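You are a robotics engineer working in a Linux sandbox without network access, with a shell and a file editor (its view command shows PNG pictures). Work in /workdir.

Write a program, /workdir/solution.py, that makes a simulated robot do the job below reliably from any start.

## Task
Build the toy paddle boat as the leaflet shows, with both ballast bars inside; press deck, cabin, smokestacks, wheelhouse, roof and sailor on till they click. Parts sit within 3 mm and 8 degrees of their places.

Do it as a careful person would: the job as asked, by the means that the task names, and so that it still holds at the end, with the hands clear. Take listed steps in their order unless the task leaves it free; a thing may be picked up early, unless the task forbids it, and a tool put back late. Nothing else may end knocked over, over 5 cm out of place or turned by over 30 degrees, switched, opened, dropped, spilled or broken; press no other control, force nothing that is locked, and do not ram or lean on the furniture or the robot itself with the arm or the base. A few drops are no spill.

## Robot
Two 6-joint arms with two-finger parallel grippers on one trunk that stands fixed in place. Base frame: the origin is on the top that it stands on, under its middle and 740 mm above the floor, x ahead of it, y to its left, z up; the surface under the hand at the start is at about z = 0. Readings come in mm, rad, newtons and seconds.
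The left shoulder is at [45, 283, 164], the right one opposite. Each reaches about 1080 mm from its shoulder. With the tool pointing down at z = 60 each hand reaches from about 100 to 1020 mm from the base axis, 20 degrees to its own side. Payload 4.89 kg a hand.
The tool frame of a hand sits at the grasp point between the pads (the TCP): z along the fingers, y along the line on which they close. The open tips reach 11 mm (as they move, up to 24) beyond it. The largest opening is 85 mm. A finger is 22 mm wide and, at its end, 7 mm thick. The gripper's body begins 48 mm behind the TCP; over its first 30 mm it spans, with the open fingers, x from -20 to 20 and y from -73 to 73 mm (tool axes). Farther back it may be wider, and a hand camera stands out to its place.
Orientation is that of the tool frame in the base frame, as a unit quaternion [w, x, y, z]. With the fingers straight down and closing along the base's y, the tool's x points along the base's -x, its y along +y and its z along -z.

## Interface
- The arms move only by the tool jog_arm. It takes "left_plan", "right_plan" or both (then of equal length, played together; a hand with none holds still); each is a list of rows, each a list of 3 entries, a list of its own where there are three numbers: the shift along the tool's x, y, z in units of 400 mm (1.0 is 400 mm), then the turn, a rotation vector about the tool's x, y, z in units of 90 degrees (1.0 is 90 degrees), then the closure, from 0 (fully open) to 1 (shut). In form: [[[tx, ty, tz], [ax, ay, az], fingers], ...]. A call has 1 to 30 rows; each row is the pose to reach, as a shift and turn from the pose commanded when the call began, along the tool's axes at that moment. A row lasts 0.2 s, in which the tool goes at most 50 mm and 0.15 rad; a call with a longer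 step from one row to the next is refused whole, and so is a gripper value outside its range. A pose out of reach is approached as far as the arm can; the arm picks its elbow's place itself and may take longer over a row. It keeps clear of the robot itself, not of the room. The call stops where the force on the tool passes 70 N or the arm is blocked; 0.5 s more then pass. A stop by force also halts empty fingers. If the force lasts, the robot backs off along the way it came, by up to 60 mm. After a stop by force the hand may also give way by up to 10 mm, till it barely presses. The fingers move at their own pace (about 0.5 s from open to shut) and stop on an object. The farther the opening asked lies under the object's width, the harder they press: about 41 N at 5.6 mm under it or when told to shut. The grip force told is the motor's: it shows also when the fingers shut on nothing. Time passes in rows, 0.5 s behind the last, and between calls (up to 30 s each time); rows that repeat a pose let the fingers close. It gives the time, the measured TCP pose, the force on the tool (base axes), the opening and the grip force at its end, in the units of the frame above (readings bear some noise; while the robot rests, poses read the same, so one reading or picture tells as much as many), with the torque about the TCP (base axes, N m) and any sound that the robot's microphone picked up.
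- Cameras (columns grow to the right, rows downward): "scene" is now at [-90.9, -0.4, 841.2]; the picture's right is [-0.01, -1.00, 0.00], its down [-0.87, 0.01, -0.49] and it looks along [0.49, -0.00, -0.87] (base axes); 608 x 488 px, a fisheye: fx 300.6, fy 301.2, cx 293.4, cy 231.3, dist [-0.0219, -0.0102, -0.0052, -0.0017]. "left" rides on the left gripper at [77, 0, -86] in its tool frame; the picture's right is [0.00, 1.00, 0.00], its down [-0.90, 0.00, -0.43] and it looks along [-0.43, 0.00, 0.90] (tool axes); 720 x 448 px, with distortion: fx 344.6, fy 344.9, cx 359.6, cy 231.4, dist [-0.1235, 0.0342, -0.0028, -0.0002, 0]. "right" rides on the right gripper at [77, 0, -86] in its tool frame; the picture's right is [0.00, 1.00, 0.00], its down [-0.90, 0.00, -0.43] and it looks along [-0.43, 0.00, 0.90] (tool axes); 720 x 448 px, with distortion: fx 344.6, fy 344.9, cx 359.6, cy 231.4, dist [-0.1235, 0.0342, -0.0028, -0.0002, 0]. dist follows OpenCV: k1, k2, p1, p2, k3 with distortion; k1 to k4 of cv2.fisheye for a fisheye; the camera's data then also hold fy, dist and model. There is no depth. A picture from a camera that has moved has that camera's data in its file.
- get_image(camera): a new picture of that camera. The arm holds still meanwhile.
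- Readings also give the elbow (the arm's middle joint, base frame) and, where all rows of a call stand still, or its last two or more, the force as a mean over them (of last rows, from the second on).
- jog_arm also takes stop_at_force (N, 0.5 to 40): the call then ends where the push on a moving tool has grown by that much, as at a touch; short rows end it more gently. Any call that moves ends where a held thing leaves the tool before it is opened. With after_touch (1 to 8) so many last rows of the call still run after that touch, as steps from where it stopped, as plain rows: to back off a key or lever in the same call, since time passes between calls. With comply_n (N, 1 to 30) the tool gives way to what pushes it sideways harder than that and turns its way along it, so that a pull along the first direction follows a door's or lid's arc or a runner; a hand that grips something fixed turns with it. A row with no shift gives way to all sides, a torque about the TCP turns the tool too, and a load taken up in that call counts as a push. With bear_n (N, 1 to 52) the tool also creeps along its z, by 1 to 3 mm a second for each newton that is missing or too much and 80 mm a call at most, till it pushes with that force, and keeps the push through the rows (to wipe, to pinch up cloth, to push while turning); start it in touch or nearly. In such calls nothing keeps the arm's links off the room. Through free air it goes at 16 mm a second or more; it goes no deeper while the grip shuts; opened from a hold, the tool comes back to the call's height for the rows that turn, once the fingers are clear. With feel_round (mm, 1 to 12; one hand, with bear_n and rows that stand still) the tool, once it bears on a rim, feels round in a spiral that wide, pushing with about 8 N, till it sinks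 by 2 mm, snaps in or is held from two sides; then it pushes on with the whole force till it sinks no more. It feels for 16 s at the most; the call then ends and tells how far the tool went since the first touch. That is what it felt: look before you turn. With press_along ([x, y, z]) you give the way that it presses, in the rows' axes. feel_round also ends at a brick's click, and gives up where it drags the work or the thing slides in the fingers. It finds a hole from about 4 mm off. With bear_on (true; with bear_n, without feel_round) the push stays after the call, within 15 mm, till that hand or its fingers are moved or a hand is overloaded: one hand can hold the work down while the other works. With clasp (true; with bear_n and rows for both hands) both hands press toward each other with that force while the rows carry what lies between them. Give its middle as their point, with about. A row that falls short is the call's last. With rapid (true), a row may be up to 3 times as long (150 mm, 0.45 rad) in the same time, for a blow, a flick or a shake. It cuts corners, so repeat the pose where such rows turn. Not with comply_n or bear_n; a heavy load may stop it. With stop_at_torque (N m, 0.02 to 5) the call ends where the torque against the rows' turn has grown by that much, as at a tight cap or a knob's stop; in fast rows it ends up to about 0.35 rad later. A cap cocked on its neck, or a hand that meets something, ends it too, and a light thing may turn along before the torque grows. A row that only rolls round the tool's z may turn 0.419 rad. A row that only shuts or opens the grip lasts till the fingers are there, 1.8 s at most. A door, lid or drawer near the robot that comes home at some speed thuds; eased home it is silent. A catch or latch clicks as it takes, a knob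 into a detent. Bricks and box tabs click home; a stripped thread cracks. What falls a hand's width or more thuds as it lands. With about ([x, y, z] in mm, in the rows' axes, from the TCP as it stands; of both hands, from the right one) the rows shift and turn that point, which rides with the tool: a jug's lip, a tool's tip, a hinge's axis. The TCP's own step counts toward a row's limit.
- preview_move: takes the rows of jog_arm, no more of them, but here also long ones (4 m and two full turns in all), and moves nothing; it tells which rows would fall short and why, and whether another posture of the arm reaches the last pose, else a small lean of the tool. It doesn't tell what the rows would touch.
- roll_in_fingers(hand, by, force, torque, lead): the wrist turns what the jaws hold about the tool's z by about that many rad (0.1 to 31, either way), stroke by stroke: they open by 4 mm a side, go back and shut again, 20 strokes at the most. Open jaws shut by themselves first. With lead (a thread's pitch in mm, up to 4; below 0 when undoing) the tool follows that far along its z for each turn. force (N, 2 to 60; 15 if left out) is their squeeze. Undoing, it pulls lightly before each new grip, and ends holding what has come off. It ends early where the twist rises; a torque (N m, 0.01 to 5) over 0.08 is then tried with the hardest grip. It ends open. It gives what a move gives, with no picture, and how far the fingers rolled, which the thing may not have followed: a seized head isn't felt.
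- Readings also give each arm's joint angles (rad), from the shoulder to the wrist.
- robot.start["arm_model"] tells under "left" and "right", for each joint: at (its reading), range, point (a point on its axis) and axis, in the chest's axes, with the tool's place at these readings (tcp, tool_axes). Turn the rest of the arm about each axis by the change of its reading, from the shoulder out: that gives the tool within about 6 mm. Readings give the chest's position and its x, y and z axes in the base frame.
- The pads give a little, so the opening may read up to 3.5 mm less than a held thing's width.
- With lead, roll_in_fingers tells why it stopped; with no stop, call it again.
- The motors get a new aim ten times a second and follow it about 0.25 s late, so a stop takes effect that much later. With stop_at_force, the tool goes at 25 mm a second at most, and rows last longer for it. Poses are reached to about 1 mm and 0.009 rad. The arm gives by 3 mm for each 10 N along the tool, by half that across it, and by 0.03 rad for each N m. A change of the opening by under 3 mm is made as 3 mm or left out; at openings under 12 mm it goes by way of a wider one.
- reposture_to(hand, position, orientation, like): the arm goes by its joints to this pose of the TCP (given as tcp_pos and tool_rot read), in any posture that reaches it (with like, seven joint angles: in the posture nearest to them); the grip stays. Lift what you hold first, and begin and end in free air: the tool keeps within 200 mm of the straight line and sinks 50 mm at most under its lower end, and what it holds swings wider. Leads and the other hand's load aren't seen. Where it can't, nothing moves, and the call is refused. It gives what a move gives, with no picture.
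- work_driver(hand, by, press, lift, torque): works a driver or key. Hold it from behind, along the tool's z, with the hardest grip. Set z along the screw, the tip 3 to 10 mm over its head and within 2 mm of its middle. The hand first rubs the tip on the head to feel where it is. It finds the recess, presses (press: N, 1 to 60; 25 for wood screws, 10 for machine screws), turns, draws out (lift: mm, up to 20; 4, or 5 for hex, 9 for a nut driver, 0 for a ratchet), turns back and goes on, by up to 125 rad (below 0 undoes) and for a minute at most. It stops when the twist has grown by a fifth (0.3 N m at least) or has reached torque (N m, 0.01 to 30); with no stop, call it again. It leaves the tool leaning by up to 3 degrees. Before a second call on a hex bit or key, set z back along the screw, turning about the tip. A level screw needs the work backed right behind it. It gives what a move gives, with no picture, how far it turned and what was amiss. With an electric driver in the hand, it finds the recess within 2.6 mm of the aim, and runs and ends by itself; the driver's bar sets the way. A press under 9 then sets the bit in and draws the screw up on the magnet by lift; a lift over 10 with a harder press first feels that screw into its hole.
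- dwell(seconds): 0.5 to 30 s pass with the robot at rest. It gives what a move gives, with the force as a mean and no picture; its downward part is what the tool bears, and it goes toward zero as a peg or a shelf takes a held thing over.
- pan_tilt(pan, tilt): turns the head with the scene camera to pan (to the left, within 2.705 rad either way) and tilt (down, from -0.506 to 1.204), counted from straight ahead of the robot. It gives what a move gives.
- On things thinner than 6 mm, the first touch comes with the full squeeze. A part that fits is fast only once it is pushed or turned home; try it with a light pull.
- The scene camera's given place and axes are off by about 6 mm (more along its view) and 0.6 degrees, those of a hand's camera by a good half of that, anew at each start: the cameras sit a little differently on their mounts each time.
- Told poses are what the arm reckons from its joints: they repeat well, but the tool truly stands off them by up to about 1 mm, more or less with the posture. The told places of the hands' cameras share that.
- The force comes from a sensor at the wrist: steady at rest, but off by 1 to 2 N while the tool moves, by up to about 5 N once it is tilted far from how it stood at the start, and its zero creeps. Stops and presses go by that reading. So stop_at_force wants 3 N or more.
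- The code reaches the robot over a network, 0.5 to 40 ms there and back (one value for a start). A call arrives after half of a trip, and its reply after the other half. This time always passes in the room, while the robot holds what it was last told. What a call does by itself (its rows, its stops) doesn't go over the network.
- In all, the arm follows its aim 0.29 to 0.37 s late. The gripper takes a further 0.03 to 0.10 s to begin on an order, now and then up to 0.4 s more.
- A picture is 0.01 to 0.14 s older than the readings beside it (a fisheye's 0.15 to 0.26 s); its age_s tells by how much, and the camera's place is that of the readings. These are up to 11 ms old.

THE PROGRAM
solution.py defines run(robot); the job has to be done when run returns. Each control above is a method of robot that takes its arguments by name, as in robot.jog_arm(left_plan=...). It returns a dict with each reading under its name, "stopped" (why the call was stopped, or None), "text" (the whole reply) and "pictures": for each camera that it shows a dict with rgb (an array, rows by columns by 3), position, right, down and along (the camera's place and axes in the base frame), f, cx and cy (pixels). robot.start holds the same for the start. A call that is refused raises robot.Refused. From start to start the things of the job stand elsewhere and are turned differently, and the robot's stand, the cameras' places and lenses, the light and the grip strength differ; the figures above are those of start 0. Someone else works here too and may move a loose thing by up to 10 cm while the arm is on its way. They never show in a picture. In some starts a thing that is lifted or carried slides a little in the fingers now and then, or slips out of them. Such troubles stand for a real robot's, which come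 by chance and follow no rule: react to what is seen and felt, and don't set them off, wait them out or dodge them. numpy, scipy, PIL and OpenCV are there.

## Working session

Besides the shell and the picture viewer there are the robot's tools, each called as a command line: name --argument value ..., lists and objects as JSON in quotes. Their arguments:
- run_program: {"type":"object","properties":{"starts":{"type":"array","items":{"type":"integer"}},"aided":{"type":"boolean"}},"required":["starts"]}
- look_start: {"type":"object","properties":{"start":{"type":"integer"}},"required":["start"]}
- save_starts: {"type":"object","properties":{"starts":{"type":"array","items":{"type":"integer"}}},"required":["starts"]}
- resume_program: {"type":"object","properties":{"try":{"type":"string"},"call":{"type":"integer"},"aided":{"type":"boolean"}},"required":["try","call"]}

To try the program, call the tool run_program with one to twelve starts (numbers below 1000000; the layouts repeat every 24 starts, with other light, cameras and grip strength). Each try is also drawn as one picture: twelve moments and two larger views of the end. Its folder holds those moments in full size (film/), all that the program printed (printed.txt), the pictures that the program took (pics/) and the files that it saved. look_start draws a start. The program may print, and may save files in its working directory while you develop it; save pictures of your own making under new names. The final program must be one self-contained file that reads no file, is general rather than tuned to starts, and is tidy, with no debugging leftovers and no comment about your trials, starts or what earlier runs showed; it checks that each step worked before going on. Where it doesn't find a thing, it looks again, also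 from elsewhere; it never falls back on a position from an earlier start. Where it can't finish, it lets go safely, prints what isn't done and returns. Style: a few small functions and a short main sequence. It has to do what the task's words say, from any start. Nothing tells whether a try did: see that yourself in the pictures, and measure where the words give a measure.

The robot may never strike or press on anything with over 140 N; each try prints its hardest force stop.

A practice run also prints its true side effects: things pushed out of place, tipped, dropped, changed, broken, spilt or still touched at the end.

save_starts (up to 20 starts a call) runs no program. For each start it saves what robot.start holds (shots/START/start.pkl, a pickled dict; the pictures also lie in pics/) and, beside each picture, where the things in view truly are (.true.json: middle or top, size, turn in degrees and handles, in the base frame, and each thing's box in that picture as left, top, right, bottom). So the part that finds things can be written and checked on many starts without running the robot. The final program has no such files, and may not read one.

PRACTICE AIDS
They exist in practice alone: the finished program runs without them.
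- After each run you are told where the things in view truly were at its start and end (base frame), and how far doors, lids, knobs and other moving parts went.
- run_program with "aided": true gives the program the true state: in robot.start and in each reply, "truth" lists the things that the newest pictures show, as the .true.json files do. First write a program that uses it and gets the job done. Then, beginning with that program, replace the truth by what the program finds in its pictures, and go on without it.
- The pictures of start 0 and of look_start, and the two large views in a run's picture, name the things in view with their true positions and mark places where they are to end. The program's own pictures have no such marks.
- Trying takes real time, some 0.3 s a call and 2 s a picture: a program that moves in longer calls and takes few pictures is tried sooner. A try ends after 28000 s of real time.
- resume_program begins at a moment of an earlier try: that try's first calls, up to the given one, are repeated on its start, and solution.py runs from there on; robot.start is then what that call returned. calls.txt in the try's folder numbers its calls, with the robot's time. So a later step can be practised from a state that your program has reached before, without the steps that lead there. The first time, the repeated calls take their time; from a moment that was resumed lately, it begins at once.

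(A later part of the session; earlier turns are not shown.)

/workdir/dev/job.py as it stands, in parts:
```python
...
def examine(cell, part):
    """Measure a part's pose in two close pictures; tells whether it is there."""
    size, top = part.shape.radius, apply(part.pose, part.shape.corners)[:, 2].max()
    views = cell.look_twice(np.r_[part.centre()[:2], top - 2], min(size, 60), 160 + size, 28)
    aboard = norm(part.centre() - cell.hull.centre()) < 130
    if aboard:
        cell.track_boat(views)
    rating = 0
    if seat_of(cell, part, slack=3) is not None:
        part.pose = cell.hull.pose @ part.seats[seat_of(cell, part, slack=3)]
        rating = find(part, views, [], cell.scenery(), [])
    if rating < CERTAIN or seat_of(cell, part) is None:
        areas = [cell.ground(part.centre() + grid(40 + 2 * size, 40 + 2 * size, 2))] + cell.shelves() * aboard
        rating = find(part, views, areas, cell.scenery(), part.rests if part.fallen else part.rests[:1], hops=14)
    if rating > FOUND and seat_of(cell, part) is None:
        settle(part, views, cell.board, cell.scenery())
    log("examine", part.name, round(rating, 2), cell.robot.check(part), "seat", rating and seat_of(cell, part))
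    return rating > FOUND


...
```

run_program --starts '[9,1,12,22]' --aided true

```text
start 9: the program crashed; ended at 165 s after 63 calls; force stops 0; side effects: none; picture: runs/016_start9/film.png
truly, at the start (base frame, mm): steel ballast bar middle [222.0, -78.0, 16.0], turned -105.0 degrees; steel ballast bar middle [350.0, 37.0, 16.0], turned -137.0 degrees; paddle wheel middle [198.0, -170.0, 28.0], turned 45.0 degrees; toy life ring middle [345.0, -64.0, 14.0], turned -97.0 degrees; boat mast middle [438.0, 35.0, 42.0], turned 45.0 degrees; boat deck middle [132.0, -31.0, 22.0], turned 45.0 degrees; boat cabin middle [582.0, 289.0, 27.0], turned -25.0 degrees; boat smokestack middle [410.0, 69.0, 17.0], turned -124.0 degrees; boat smokestack middle [619.0, 175.0, 17.0], turned 75.0 degrees; boat wheelhouse middle [479.0, 106.0, 25.0], turned -36.0 degrees; wheelhouse roof middle [682.0, 215.0, 12.0], turned -12.0 degrees; toy sailor middle [510.0, 35.0, 17.0], turned 171.0 degrees; paddle boat leaflet middle [157.0, 240.0, 133.0], turned 44.0 degrees; paddle boat hull middle [333.0, 107.0, 25.0], turned 45.0 degrees; paddle boat work board middle [346.0, 64.0, 13.0], turned 45.0 degrees
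truly, at the end (base frame, mm): steel ballast bar middle [222.0, -78.0, 16.0], turned -105.0 degrees; steel ballast bar middle [350.0, 37.0, 16.0], turned -137.0 degrees; paddle wheel middle [198.0, -170.0, 28.0], turned 45.0 degrees; toy life ring middle [345.0, -64.0, 14.0], turned -97.0 degrees; boat mast middle [438.0, 35.0, 42.0], turned 45.0 degrees; boat deck middle [132.0, -31.0, 22.0], turned 45.0 degrees; boat cabin middle [582.0, 289.0, 27.0], turned -25.0 degrees; boat smokestack middle [410.0, 69.0, 17.0], turned -124.0 degrees; boat smokestack middle [619.0, 175.0, 17.0], turned 75.0 degrees; boat wheelhouse middle [479.0, 106.0, 25.0], turned -36.0 degrees; wheelhouse roof middle [682.0, 215.0, 12.0], turned -12.0 degrees; toy sailor middle [510.0, 35.0, 17.0], turned 171.0 degrees; paddle boat work board middle [346.0, 64.0, 13.0], turned 45.0 degrees; paddle boat hull middle [333.0, 107.0, 25.0], turned 45.0 degrees; paddle boat leaflet middle [157.0, 240.0, 133.0], turned 44.0 degrees
Traceback (most recent call last):
  File "solution.py", line 11, in run
    job.run(spy)
    ~~~~~~~^^^^^
  File "/workdir/dev/job.py", line 239, in run
    if not persist(cell, lambda: advance(cell, part), 14):
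           ~~~~~~~^^^^^^^^^^^^^^^^^^^^^^^^^^^^^^^^^^^^^^^
  File "/workdir/dev/job.py", line 186, in persist
    if step():
       ~~~~^^
  File "/workdir/dev/job.py", line 239, in <lambda>
    if not persist(cell, lambda: advance(cell, part), 14):
                                 ~~~~~~~^^^^^^^^^^^^
  File "/workdir/dev/job.py", line 210, in advance
    locate(cell, part)
    ~~~~~~^^^^^^^^^^^^
  File "/workdir/dev/job.py", line 42, in locate
    if not part.fallen and examine(cell, part):
                           ~~~~~~~^^^^^^^^^^^^
  File "/workdir/dev/job.py", line 20, in examine
    areas = [cell.ground(part.centre() + grid(40 + 2 * size, 40 + 2 * size, 2))] + cell.shelves() * aboard
                                                                                   ~~~~~~~~~~~~~~~^~~~~~~~
TypeError: can't multiply sequence by non-int of type 'numpy.bool'

start 1: the program crashed; ended at 157 s after 62 calls; force stops 0; side effects: none; picture: runs/016_start1/film.png
truly, at the start (base frame, mm): steel ballast bar middle [657.0, -278.0, 16.0], turned 17.0 degrees; steel ballast bar middle [644.0, -234.0, 16.0], turned 26.0 degrees; paddle wheel middle [660.0, -380.0, 28.0], turned 90.0 degrees; toy life ring middle [657.0, -151.0, 14.0], turned 104.0 degrees; boat mast middle [685.0, -65.0, 42.0], turned 90.0 degrees; boat deck middle [564.0, -411.0, 22.0], turned -91.0 degrees; boat cabin middle [514.0, 216.0, 27.0], turned -12.0 degrees; boat smokestack middle [745.0, 54.0, 15.0], turned 5.0 degrees; boat smokestack middle [579.0, 192.0, 17.0], turned -123.0 degrees; boat wheelhouse middle [643.0, 93.0, 25.0], turned 69.0 degrees; wheelhouse roof middle [724.0, 203.0, 14.0], turned -7.0 degrees; toy sailor middle [729.0, 90.0, 18.0], turned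 -163.0 degrees; paddle boat work board middle [600.0, -110.0, 13.0], turned 90.0 degrees; paddle boat hull middle [560.0, -89.0, 25.0], turned 90.0 degrees; paddle boat leaflet middle [293.0, -22.0, 133.0], turned 81.0 degrees
truly, at the end (base frame, mm): steel ballast bar middle [657.0, -278.0, 16.0], turned 17.0 degrees; steel ballast bar middle [644.0, -234.0, 16.0], turned 26.0 degrees; paddle wheel middle [660.0, -380.0, 28.0], turned 90.0 degrees; toy life ring middle [657.0, -151.0, 14.0], turned 104.0 degrees; boat mast middle [685.0, -65.0, 42.0], turned 90.0 degrees; boat deck middle [564.0, -411.0, 22.0], turned -91.0 degrees; boat cabin middle [514.0, 216.0, 27.0], turned -12.0 degrees; boat smokestack middle [579.0, 192.0, 17.0], turned -123.0 degrees; boat wheelhouse middle [643.0, 93.0, 25.0], turned 69.0 degrees; wheelhouse roof middle [724.0, 203.0, 14.0], turned -7.0 degrees; paddle boat work board middle [600.0, -110.0, 13.0], turned 90.0 degrees; paddle boat hull middle [560.0, -89.0, 25.0], turned 90.0 degrees; paddle boat leaflet middle [293.0, -22.0, 133.0], turned 81.0 degrees
Traceback (most recent call last):
  File "solution.py", line 11, in run
    job.run(spy)
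    ~~~~~~~^^^^^
  File "/workdir/dev/job.py", line 239, in run
    if not persist(cell, lambda: advance(cell, part), 14):
           ~~~~~~~^^^^^^^^^^^^^^^^^^^^^^^^^^^^^^^^^^^^^^^
  File "/workdir/dev/job.py", line 186, in persist
    if step():
       ~~~~^^
  File "/workdir/dev/job.py", line 239, in <lambda>
    if not persist(cell, lambda: advance(cell, part), 14):
                                 ~~~~~~~^^^^^^^^^^^^
  File "/workdir/dev/job.py", line 210, in advance
    locate(cell, part)
    ~~~~~~^^^^^^^^^^^^
  File "/workdir/dev/job.py", line 42, in locate
    if not part.fallen and examine(cell, part):
                           ~~~~~~~^^^^^^^^^^^^
  File "/workdir/dev/job.py", line 20, in examine
    areas = [cell.ground(part.centre() + grid(40 + 2 * size, 40 + 2 * size, 2))] + cell.shelves() * aboard
                                                                                   ~~~~~~~~~~~~~~~^~~~~~~~
TypeError: can't multiply sequence by non-int of type 'numpy.bool'

start 12: the program crashed; ended at 144 s after 57 calls; force stops 0; side effects: none; picture: runs/016_start12/film.png
truly, at the start (base frame, mm): steel ballast bar middle [223.0, -175.0, 16.0], turned -173.0 degrees; steel ballast bar middle [163.0, -120.0, 16.0], turned 93.0 degrees; paddle wheel middle [127.0, -241.0, 28.0], turned 45.0 degrees; toy life ring middle [324.0, -61.0, 14.0], turned 63.0 degrees; boat mast middle [368.0, -35.0, 42.0], turned 45.0 degrees; boat deck middle [61.0, -102.0, 22.0], turned 45.0 degrees; boat cabin middle [500.0, 161.0, 27.0], turned -90.0 degrees; boat smokestack middle [337.0, 24.0, 17.0], turned 129.0 degrees; boat smokestack middle [333.0, 288.0, 8.0], turned 11.0 degrees; boat wheelhouse middle [444.0, 113.0, 25.0], turned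 138.0 degrees; wheelhouse roof middle [584.0, 234.0, 5.0], turned 118.0 degrees; toy sailor middle [462.0, -41.0, 8.0], turned -61.0 degrees; paddle boat leaflet middle [151.0, 244.0, 133.0], turned 52.0 degrees; paddle boat hull middle [263.0, 36.0, 25.0], turned 45.0 degrees; paddle boat work board middle [276.0, -7.0, 13.0], turned 45.0 degrees
truly, at the end (base frame, mm): steel ballast bar middle [223.0, -175.0, 16.0], turned -173.0 degrees; steel ballast bar middle [163.0, -120.0, 16.0], turned 93.0 degrees; paddle wheel middle [127.0, -241.0, 28.0], turned 45.0 degrees; toy life ring middle [324.0, -61.0, 14.0], turned 63.0 degrees; boat mast middle [368.0, -35.0, 42.0], turned 45.0 degrees; boat deck middle [61.0, -102.0, 22.0], turned 45.0 degrees; boat cabin middle [500.0, 161.0, 27.0], turned -90.0 degrees; boat smokestack middle [337.0, 24.0, 17.0], turned 129.0 degrees; boat smokestack middle [333.0, 288.0, 8.0], turned 11.0 degrees; boat wheelhouse middle [444.0, 113.0, 25.0], turned 138.0 degrees; wheelhouse roof middle [584.0, 234.0, 5.0], turned 118.0 degrees; toy sailor middle [462.0, -41.0, 8.0], turned -61.0 degrees; paddle boat work board middle [276.0, -7.0, 13.0], turned 45.0 degrees; paddle boat hull middle [263.0, 36.0, 25.0], turned 45.0 degrees; paddle boat leaflet middle [151.0, 244.0, 133.0], turned 52.0 degrees
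Traceback (most recent call last):
  File "solution.py", line 11, in run
    job.run(spy)
    ~~~~~~~^^^^^
  File "/workdir/dev/job.py", line 239, in run
    if not persist(cell, lambda: advance(cell, part), 14):
           ~~~~~~~^^^^^^^^^^^^^^^^^^^^^^^^^^^^^^^^^^^^^^^
  File "/workdir/dev/job.py", line 186, in persist
    if step():
       ~~~~^^
  File "/workdir/dev/job.py", line 239, in <lambda>
    if not persist(cell, lambda: advance(cell, part), 14):
                                 ~~~~~~~^^^^^^^^^^^^
  File "/workdir/dev/job.py", line 210, in advance
    locate(cell, part)
    ~~~~~~^^^^^^^^^^^^
  File "/workdir/dev/job.py", line 42, in locate
    if not part.fallen and examine(cell, part):
                           ~~~~~~~^^^^^^^^^^^^
  File "/workdir/dev/job.py", line 20, in examine
    areas = [cell.ground(part.centre() + grid(40 + 2 * size, 40 + 2 * size, 2))] + cell.shelves() * aboard
                                                                                   ~~~~~~~~~~~~~~~^~~~~~~~
TypeError: can't multiply sequence by non-int of type 'numpy.bool'

start 22: the program crashed; ended at 149 s after 58 calls; force stops 0; side effects: none; picture: runs/016_start22/film.png
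truly, at the start (base frame, mm): steel ballast bar middle [381.0, -18.0, 16.0], turned 162.0 degrees; steel ballast bar middle [400.0, -78.0, 16.0], turned -151.0 degrees; paddle wheel middle [523.0, -156.0, 28.0], turned 135.0 degrees; toy life ring middle [340.0, 46.0, 14.0], turned 87.0 degrees; boat mast middle [318.0, 85.0, 42.0], turned 135.0 degrees; boat deck middle [385.0, -222.0, 22.0], turned 135.0 degrees; boat cabin middle [21.0, 158.0, 27.0], turned -34.0 degrees; boat smokestack middle [278.0, 228.0, 12.0], turned 92.0 degrees; boat smokestack middle [85.0, 103.0, 17.0], turned 38.0 degrees; boat wheelhouse middle [358.0, 136.0, 22.0], turned 86.0 degrees; wheelhouse roof middle [139.0, 215.0, 14.0], turned -124.0 degrees; toy sailor middle [264.0, 65.0, 18.0], turned 100.0 degrees; paddle boat hull middle [246.0, -20.0, 25.0], turned 135.0 degrees; paddle boat work board middle [290.0, -7.0, 13.0], turned 135.0 degrees; paddle boat leaflet middle [160.0, -244.0, 133.0], turned 134.0 degrees
truly, at the end (base frame, mm): steel ballast bar middle [381.0, -18.0, 16.0], turned 162.0 degrees; steel ballast bar middle [400.0, -78.0, 16.0], turned -151.0 degrees; paddle wheel middle [523.0, -156.0, 28.0], turned 135.0 degrees; toy life ring middle [340.0, 46.0, 14.0], turned 87.0 degrees; boat deck middle [385.0, -222.0, 22.0], turned 135.0 degrees; boat cabin middle [21.0, 158.0, 27.0], turned -34.0 degrees; boat smokestack middle [278.0, 228.0, 12.0], turned 92.0 degrees; boat smokestack middle [85.0, 103.0, 17.0], turned 38.0 degrees; boat wheelhouse middle [358.0, 136.0, 22.0], turned 86.0 degrees; wheelhouse roof middle [139.0, 215.0, 14.0], turned -124.0 degrees; toy sailor middle [264.0, 65.0, 18.0], turned 100.0 degrees; paddle boat work board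 middle [290.0, -7.0, 13.0], turned 135.0 degrees; paddle boat hull middle [246.0, -20.0, 25.0], turned 135.0 degrees; paddle boat leaflet middle [160.0, -244.0, 133.0], turned 134.0 degrees
Traceback (most recent call last):
  File "solution.py", line 11, in run
    job.run(spy)
    ~~~~~~~^^^^^
  File "/workdir/dev/job.py", line 239, in run
    if not persist(cell, lambda: advance(cell, part), 14):
           ~~~~~~~^^^^^^^^^^^^^^^^^^^^^^^^^^^^^^^^^^^^^^^
  File "/workdir/dev/job.py", line 186, in persist
    if step():
       ~~~~^^
  File "/workdir/dev/job.py", line 239, in <lambda>
    if not persist(cell, lambda: advance(cell, part), 14):
                                 ~~~~~~~^^^^^^^^^^^^
  File "/workdir/dev/job.py", line 210, in advance
    locate(cell, part)
    ~~~~~~^^^^^^^^^^^^
  File "/workdir/dev/job.py", line 42, in locate
    if not part.fallen and examine(cell, part):
                           ~~~~~~~^^^^^^^^^^^^
  File "/workdir/dev/job.py", line 20, in examine
    areas = [cell.ground(part.centre() + grid(40 + 2 * size, 40 + 2 * size, 2))] + cell.shelves() * aboard
                                                                                   ~~~~~~~~~~~~~~~^~~~~~~~
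TypeError: can't multiply sequence by non-int of type 'numpy.bool'
```

```bash
cd /workdir; sed -i 's/aboard = norm(part.centre() - cell.hull.centre()) < 130/aboard = bool(norm(part.centre() - cell.hull.centre()) < 130)/' dev/job.py; for s in 9 1 12 22; do echo == $s; dev/lg 16:$s | awk '/rms/{r=$0;next} /calib /{c=$0;next} /calibration cost|survey deck/{if(c)print r "\n" c; c=""} /view/{if($0!~/ (0\.[6-9]|1\.)[0-9]* +(0\.[89]|1\.)/)print; next} {print}' | cut -c1-150; done; python -m pyflakes dev/job.py 2>&1 | grep -v "may be undefined" | head
```

```text
== 9
#6 P1 calibration cost right 2.8589682461950767
#24  rms [0.29 0.27 0.7 0.23 0.49]
#24 right calib [-0.05 2.89 -0.56 -2.68 -2.55 4.26] [349.44 122.13 9. ] 44.79
#24 calibration cost left 2.5557939001566847
#44  rms [0.17 0.16 0.38 0.27 0.38]
#44 left calib [-2.96 2.25 5.03 5.44 3.69 -5.94] [348.53 122.2 9. ] 45.6
#54 P12 P13 P14 survey deck 0.82 ERR [-1.6 -1.1 -1.2] yaw 0.6
#54 survey cabin 0.78 ERR [-0.7 0.5 -0.5] yaw 0.2
#54 survey paddle wheel 0.52 ERR [ 0.6 -2. -0.5]
#54 survey wheelhouse 0.58 ERR [ 0.6 -0.1 0.2] yaw 0.7
#54 survey roof 0.84 ERR [ 3.5 2.1 -7. ] yaw 2.5
#54 survey mast 0.43 ERR [ 1.7 -1. 0. ]
#54 survey sailor 0.53 ERR [ 2.6 1.9 -5.5]
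#54 survey smokestack 0.97 ERR [ 0.8 0.4 -0.2]
#54 survey smokestack 0.74 ERR [-0.2 -0.6 1. ]
#54 survey life ring 0.63 ERR [ 0.5 0.4 -1.2]
#54 survey ballast bar 0.98 ERR [ 0.1 -0.2 0.4]
#54 survey ballast bar 0.75 ERR [ 0.1 -0.2 -3.7]
#62 P15 P16  boat [-0.42 0.42 -0.29 -0.05 0.07 -0.05] [0.59 1. 0.82] ERR [ 0. 0. -0.4] yaw 0.5
== 1
#6 P1 calibration cost right 1.5069205090161704
#10 P2 right view [566.85 -69.54 2.65] [0.8 1. 0.38]
#25  rms [0.87 0.28 0.29 0.27]
#25 right calib [-1.74 -3.02 -8.45 1.76 5.51 0.42] [559.69 -66.68 9. ] 89.92
#25 calibration cost left 1.7921638532784219
#43  rms [0.21 0.28 0.14 0.27 0.27]
#43 left calib [-2.51 1.22 8.02 3.63 0.36 -1. ] [560.63 -67.13 9. ] 90.02
#53 P12 P13 P14 survey deck 0.81 ERR [ 0.9 -1.4 -0.4] yaw 0.1
#53 survey cabin 0.64 ERR [ 1.2 -1.1 0.3] yaw -0.1
#53 survey paddle wheel 0.67 ERR [1.7 0.7 0. ]
#53 survey wheelhouse 0.78 ERR [ 1.5 -1.3 -1.3] yaw 0.4
#53 survey roof 0.92 ERR [ 1.7 -1.2 -1.4] yaw -0.2
#53 survey mast 0.73 at [687.8 -66.1 42. ]
#53 survey sailor 0.87 ERR [ 1.1 -1.9 -1. ]
#53 survey smokestack 0.92 ERR [ 1.3 -0.9 -1.2]
#53 survey smokestack 0.5 ERR [ 1.8 -3.5 -7.1]
#53 survey life ring 0.74 ERR [ 1.5 -1.6 0.2]
#53 survey ballast bar 0.98 ERR [ 1.4 -1.9 -0.7]
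#53 survey ballast bar 0.96 ERR [ 1.4 -1.8 -0.2]
== 12
#6 P1 calibration cost right 2.8780329489760614
#22  rms [0.15 0.26 0.35 0.29 0.22]
#22 right calib [-1.99 0.05 2.39 -1.09 1.71 1.49] [278.3 51.27 9. ] 44.79
#22 calibration cost left 7.4802780983283395
#40  rms [0.14 0.27 0.18 0.16 0.21]
#40 left calib [-0.18 -1.95 -2.14 -1.04 5.12 0.17] [277.59 51.1 9. ] 45.0
#50 P12 P13 P14 survey deck 0.67 ERR [-0.3 -0.9 -0.6] yaw -0.1
#50 survey cabin 0.7 ERR [ 0.1 -1.2 0.4] yaw -0.0
#50 survey paddle wheel 0.68 ERR [0.2 0. 1.1]
#50 survey wheelhouse 0.64 ERR [-0.3 -1.3 -1. ] yaw 0.4
#50 survey roof 0.86 ERR [ 0.3 -1.2 -0.9] yaw 0.0
#50 survey mast 0.59 ERR [ 0. -0.5 0.3]
#50 survey sailor 0.76 ERR [-0.2 -0.7 0.6]
#50 survey smokestack 0.84 ERR [ 0.1 -0.8 -0.5]
#50 survey smokestack 0.44 ERR [-1.4 10.2 -0.3]
#50 survey life ring 0.73 ERR [-0.2 -0.3 -0.3]
#50 survey ballast bar 0.78 ERR [-0.3 -1.2 -1.3]
#50 survey ballast bar 0.77 ERR [-0.7 -1. -2.1]
== 22
#6 P1 calibration cost left 2.731328837987805
#22  rms [0.12 0.16 0.21 0.24 0.24]
#22 left calib [-0.27 -0.32 -2.78 3.51 3.36 -1.17] [230.87 -4.7 9. ] 135.17
#22 calibration cost right 2.7613637379442295
#40  rms [0.18 0.14 0.17 0.18 0.19]
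#40 right calib [-1.58 -4.67 1.68 -5.95 4.79 0.4 ] [230.82 -5.13 9. ] 135.56
#50 P12 P13 P14 survey deck 0.65 ERR [ 0. -2. 0.] yaw 0.5
#50 survey cabin 0.64 ERR [-0.6 -2.3 -0. ] yaw -0.1
#50 survey paddle wheel 0.68 ERR [ 0.6 -0.3 -0.3]
#50 survey wheelhouse 0.66 ERR [-2.2 1. -6.8] yaw -1.4
#50 survey roof 0.53 ERR [-1.6 -1. 0.7] yaw 0.6
#50 survey mast 0.6 at [315.9 84.8 41.9]
#50 survey sailor 0.77 ERR [-1.8 -1.1 -0.8]
#50 survey smokestack 0.79 ERR [ 0.5 -0.9 0. ]
#50 survey smokestack 0.65 ERR [-1.3 0.7 -2.3]
#50 survey life ring 0.77 ERR [-0.8 -0.9 -0.7]
#50 survey ballast bar 0.88 ERR [-0.7 -0.6 -3. ]
#50 survey ballast bar 0.85 ERR [-1. -0.4 -3.4]
python3.13: No module named pyflakes
```

run_program --starts '[9,1,12,22]' --aided true

```text
start 9: the program ran to its end; ended at 1091 s after 520 calls; force stops 0; side effects: none; picture: runs/017_start9/film.png
truly, at the start (base frame, mm): steel ballast bar middle [222.0, -78.0, 16.0], turned -105.0 degrees; steel ballast bar middle [350.0, 37.0, 16.0], turned -137.0 degrees; paddle wheel middle [198.0, -170.0, 28.0], turned 45.0 degrees; toy life ring middle [345.0, -64.0, 14.0], turned -97.0 degrees; boat mast middle [438.0, 35.0, 42.0], turned 45.0 degrees; boat deck middle [132.0, -31.0, 22.0], turned 45.0 degrees; boat cabin middle [582.0, 289.0, 27.0], turned -25.0 degrees; boat smokestack middle [410.0, 69.0, 17.0], turned -124.0 degrees; boat smokestack middle [619.0, 175.0, 17.0], turned 75.0 degrees; boat wheelhouse middle [479.0, 106.0, 25.0], turned -36.0 degrees; wheelhouse roof middle [682.0, 215.0, 12.0], turned -12.0 degrees; toy sailor middle [510.0, 35.0, 17.0], turned 171.0 degrees; paddle boat leaflet middle [157.0, 240.0, 133.0], turned 44.0 degrees; paddle boat hull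 middle [333.0, 107.0, 25.0], turned 45.0 degrees; paddle boat work board middle [346.0, 64.0, 13.0], turned 45.0 degrees
truly, at the end (base frame, mm): steel ballast bar middle [357.0, 131.0, 20.0], turned -135.0 degrees; paddle wheel middle [264.0, 38.0, 33.0], turned 45.0 degrees; toy life ring middle [371.0, 145.0, 50.0], turned -59.0 degrees; boat mast middle [392.0, 166.0, 78.0], turned 62.0 degrees; boat deck middle [351.0, 125.0, 49.0], turned 45.0 degrees; boat cabin middle [332.0, 106.0, 63.0], turned 45.0 degrees; boat smokestack middle [308.0, 98.0, 93.0], turned 102.0 degrees; boat smokestack middle [324.0, 82.0, 93.0], turned -102.0 degrees; boat wheelhouse middle [345.0, 119.0, 89.0], turned -45.0 degrees; wheelhouse roof middle [345.0, 119.0, 103.0], turned 135.0 degrees; toy sailor middle [296.0, 70.0, 64.0], turned -146.0 degrees

start 1: the program ran to its end; ended at 1223 s after 584 calls; force stops 1, the hardest at 70 N; side effects: none; picture: runs/017_start1/film.png
truly, at the start (base frame, mm): steel ballast bar middle [657.0, -278.0, 16.0], turned 17.0 degrees; steel ballast bar middle [644.0, -234.0, 16.0], turned 26.0 degrees; paddle wheel middle [660.0, -380.0, 28.0], turned 90.0 degrees; toy life ring middle [657.0, -151.0, 14.0], turned 104.0 degrees; boat mast middle [685.0, -65.0, 42.0], turned 90.0 degrees; boat deck middle [564.0, -411.0, 22.0], turned -91.0 degrees; boat cabin middle [514.0, 216.0, 27.0], turned -12.0 degrees; boat smokestack middle [745.0, 54.0, 15.0], turned 5.0 degrees; boat smokestack middle [579.0, 192.0, 17.0], turned -123.0 degrees; boat wheelhouse middle [643.0, 93.0, 25.0], turned 69.0 degrees; wheelhouse roof middle [724.0, 203.0, 14.0], turned -7.0 degrees; toy sailor middle [729.0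, 90.0, 18.0], turned -163.0 degrees; paddle boat work board middle [600.0, -110.0, 13.0], turned 90.0 degrees; paddle boat hull middle [560.0, -89.0, 25.0], turned 90.0 degrees; paddle boat leaflet middle [293.0, -22.0, 133.0], turned 81.0 degrees
truly, at the end (base frame, mm): paddle wheel middle [560.0, -188.0, 33.0], turned 91.0 degrees; toy life ring middle [560.0, -36.0, 50.0], turned 72.0 degrees; boat mast middle [559.0, -6.0, 78.0], turned 94.0 degrees; boat deck middle [560.0, -65.0, 49.0], turned 91.0 degrees; boat cabin middle [560.0, -92.0, 63.0], turned 90.0 degrees; boat smokestack middle [572.0, -114.0, 93.0], turned -19.0 degrees; boat smokestack middle [549.0, -114.0, 93.0], turned -101.0 degrees; boat wheelhouse middle [560.0, -73.0, 89.0], turned 1.0 degrees; wheelhouse roof middle [560.0, -73.0, 103.0], turned 1.0 degrees; toy sailor middle [561.0, -143.0, 64.0], turned 47.0 degrees
Setback: the right camera has too few good views of the hull.
Setback: the fingers did not get the life ring.
Setback: the fingers did not get the life ring.
Setback: the fingers did not get the life ring.
Setback: the fingers did not get the life ring.

start 12: the program ran to its end; ended at 753 s after 337 calls; force stops 0; side effects: none; picture: runs/017_start12/film.png
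truly, at the start (base frame, mm): steel ballast bar middle [223.0, -175.0, 16.0], turned -173.0 degrees; steel ballast bar middle [163.0, -120.0, 16.0], turned 93.0 degrees; paddle wheel middle [127.0, -241.0, 28.0], turned 45.0 degrees; toy life ring middle [324.0, -61.0, 14.0], turned 63.0 degrees; boat mast middle [368.0, -35.0, 42.0], turned 45.0 degrees; boat deck middle [61.0, -102.0, 22.0], turned 45.0 degrees; boat cabin middle [500.0, 161.0, 27.0], turned -90.0 degrees; boat smokestack middle [337.0, 24.0, 17.0], turned 129.0 degrees; boat smokestack middle [333.0, 288.0, 8.0], turned 11.0 degrees; boat wheelhouse middle [444.0, 113.0, 25.0], turned 138.0 degrees; wheelhouse roof middle [584.0, 234.0, 5.0], turned 118.0 degrees; toy sailor middle [462.0, -41.0, 8.0], turned -61.0 degrees; paddle boat leaflet middle [151.0, 244.0, 133.0], turned 52.0 degrees; paddle boat hull middle [263.0, 36.0, 25.0], turned 45.0 degrees; paddle boat work board middle [276.0, -7.0, 13.0], turned 45.0 degrees
truly, at the end (base frame, mm): paddle wheel middle [193.0, -35.0, 33.0], turned 45.0 degrees; toy life ring middle [324.0, -61.0, 14.0], turned 63.0 degrees; boat mast middle [368.0, -35.0, 42.0], turned 45.0 degrees; boat deck middle [278.0, 53.0, 49.0], turned 45.0 degrees; boat cabin middle [259.0, 33.0, 63.0], turned 45.0 degrees; boat smokestack middle [337.0, 24.0, 17.0], turned 129.0 degrees; boat smokestack middle [333.0, 288.0, 8.0], turned 11.0 degrees; boat wheelhouse middle [444.0, 113.0, 25.0], turned 138.0 degrees; wheelhouse roof middle [584.0, 234.0, 5.0], turned 118.0 degrees; toy sailor middle [462.0, -41.0, 8.0], turned -61.0 degrees
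Setback: no hand can take the smokestack.
Setback: no hand can take the smokestack.
Setback: no hand can take the smokestack.
Setback: no hand can take the smokestack.
Setback: no hand can take the smokestack.
Setback: no hand can take the smokestack.
Setback: no hand can take the smokestack.
Setback: no hand can take the smokestack.
Setback: no hand can take the smokestack.
Setback: no hand can take the smokestack.
Setback: no hand can take the smokestack.
Setback: no hand can take the smokestack.
Setback: no hand can take the smokestack.
Setback: no hand can take the smokestack.
Not done: the smokestack is not in its place.
Not done: the smokestack is not in its place.
Not done: the wheelhouse is not in its place.
Not done: the roof is not in its place.
Not done: the life ring is not in its place.
Not done: the sailor is not in its place.
Not done: the mast is not in its place.

start 22: the program ran to its end; ended at 1143 s after 558 calls; force stops 1, the hardest at 70 N; side effects: none; picture: runs/017_start22/film.png
truly, at the start (base frame, mm): steel ballast bar middle [381.0, -18.0, 16.0], turned 162.0 degrees; steel ballast bar middle [400.0, -78.0, 16.0], turned -151.0 degrees; paddle wheel middle [523.0, -156.0, 28.0], turned 135.0 degrees; toy life ring middle [340.0, 46.0, 14.0], turned 87.0 degrees; boat mast middle [318.0, 85.0, 42.0], turned 135.0 degrees; boat deck middle [385.0, -222.0, 22.0], turned 135.0 degrees; boat cabin middle [21.0, 158.0, 27.0], turned -34.0 degrees; boat smokestack middle [278.0, 228.0, 12.0], turned 92.0 degrees; boat smokestack middle [85.0, 103.0, 17.0], turned 38.0 degrees; boat wheelhouse middle [358.0, 136.0, 22.0], turned 86.0 degrees; wheelhouse roof middle [139.0, 215.0, 14.0], turned -124.0 degrees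; toy sailor middle [264.0, 65.0, 18.0], turned 100.0 degrees; paddle boat hull middle [246.0, -20.0, 25.0], turned 135.0 degrees; paddle boat work board middle [290.0, -7.0, 13.0], turned 135.0 degrees; paddle boat leaflet middle [160.0, -244.0, 133.0], turned 134.0 degrees
truly, at the end (base frame, mm): paddle wheel middle [319.0, -93.0, 33.0], turned 135.0 degrees; toy life ring middle [211.0, 15.0, 50.0], turned -30.0 degrees; boat mast middle [190.0, 36.0, 78.0], turned 125.0 degrees; boat deck middle [232.0, -6.0, 49.0], turned 135.0 degrees; boat cabin middle [251.0, -25.0, 63.0], turned 135.0 degrees; boat smokestack middle [259.0, -49.0, 93.0], turned -67.0 degrees; boat smokestack middle [275.0, -32.0, 93.0], turned 26.0 degrees; boat wheelhouse middle [238.0, -11.0, 89.0], turned 135.0 degrees; wheelhouse roof middle [238.0, -11.0, 103.0], turned -135.0 degrees; toy sailor middle [287.0, -61.0, 64.0], turned -55.0 degrees
Setback: the fingers did not get the life ring.
```

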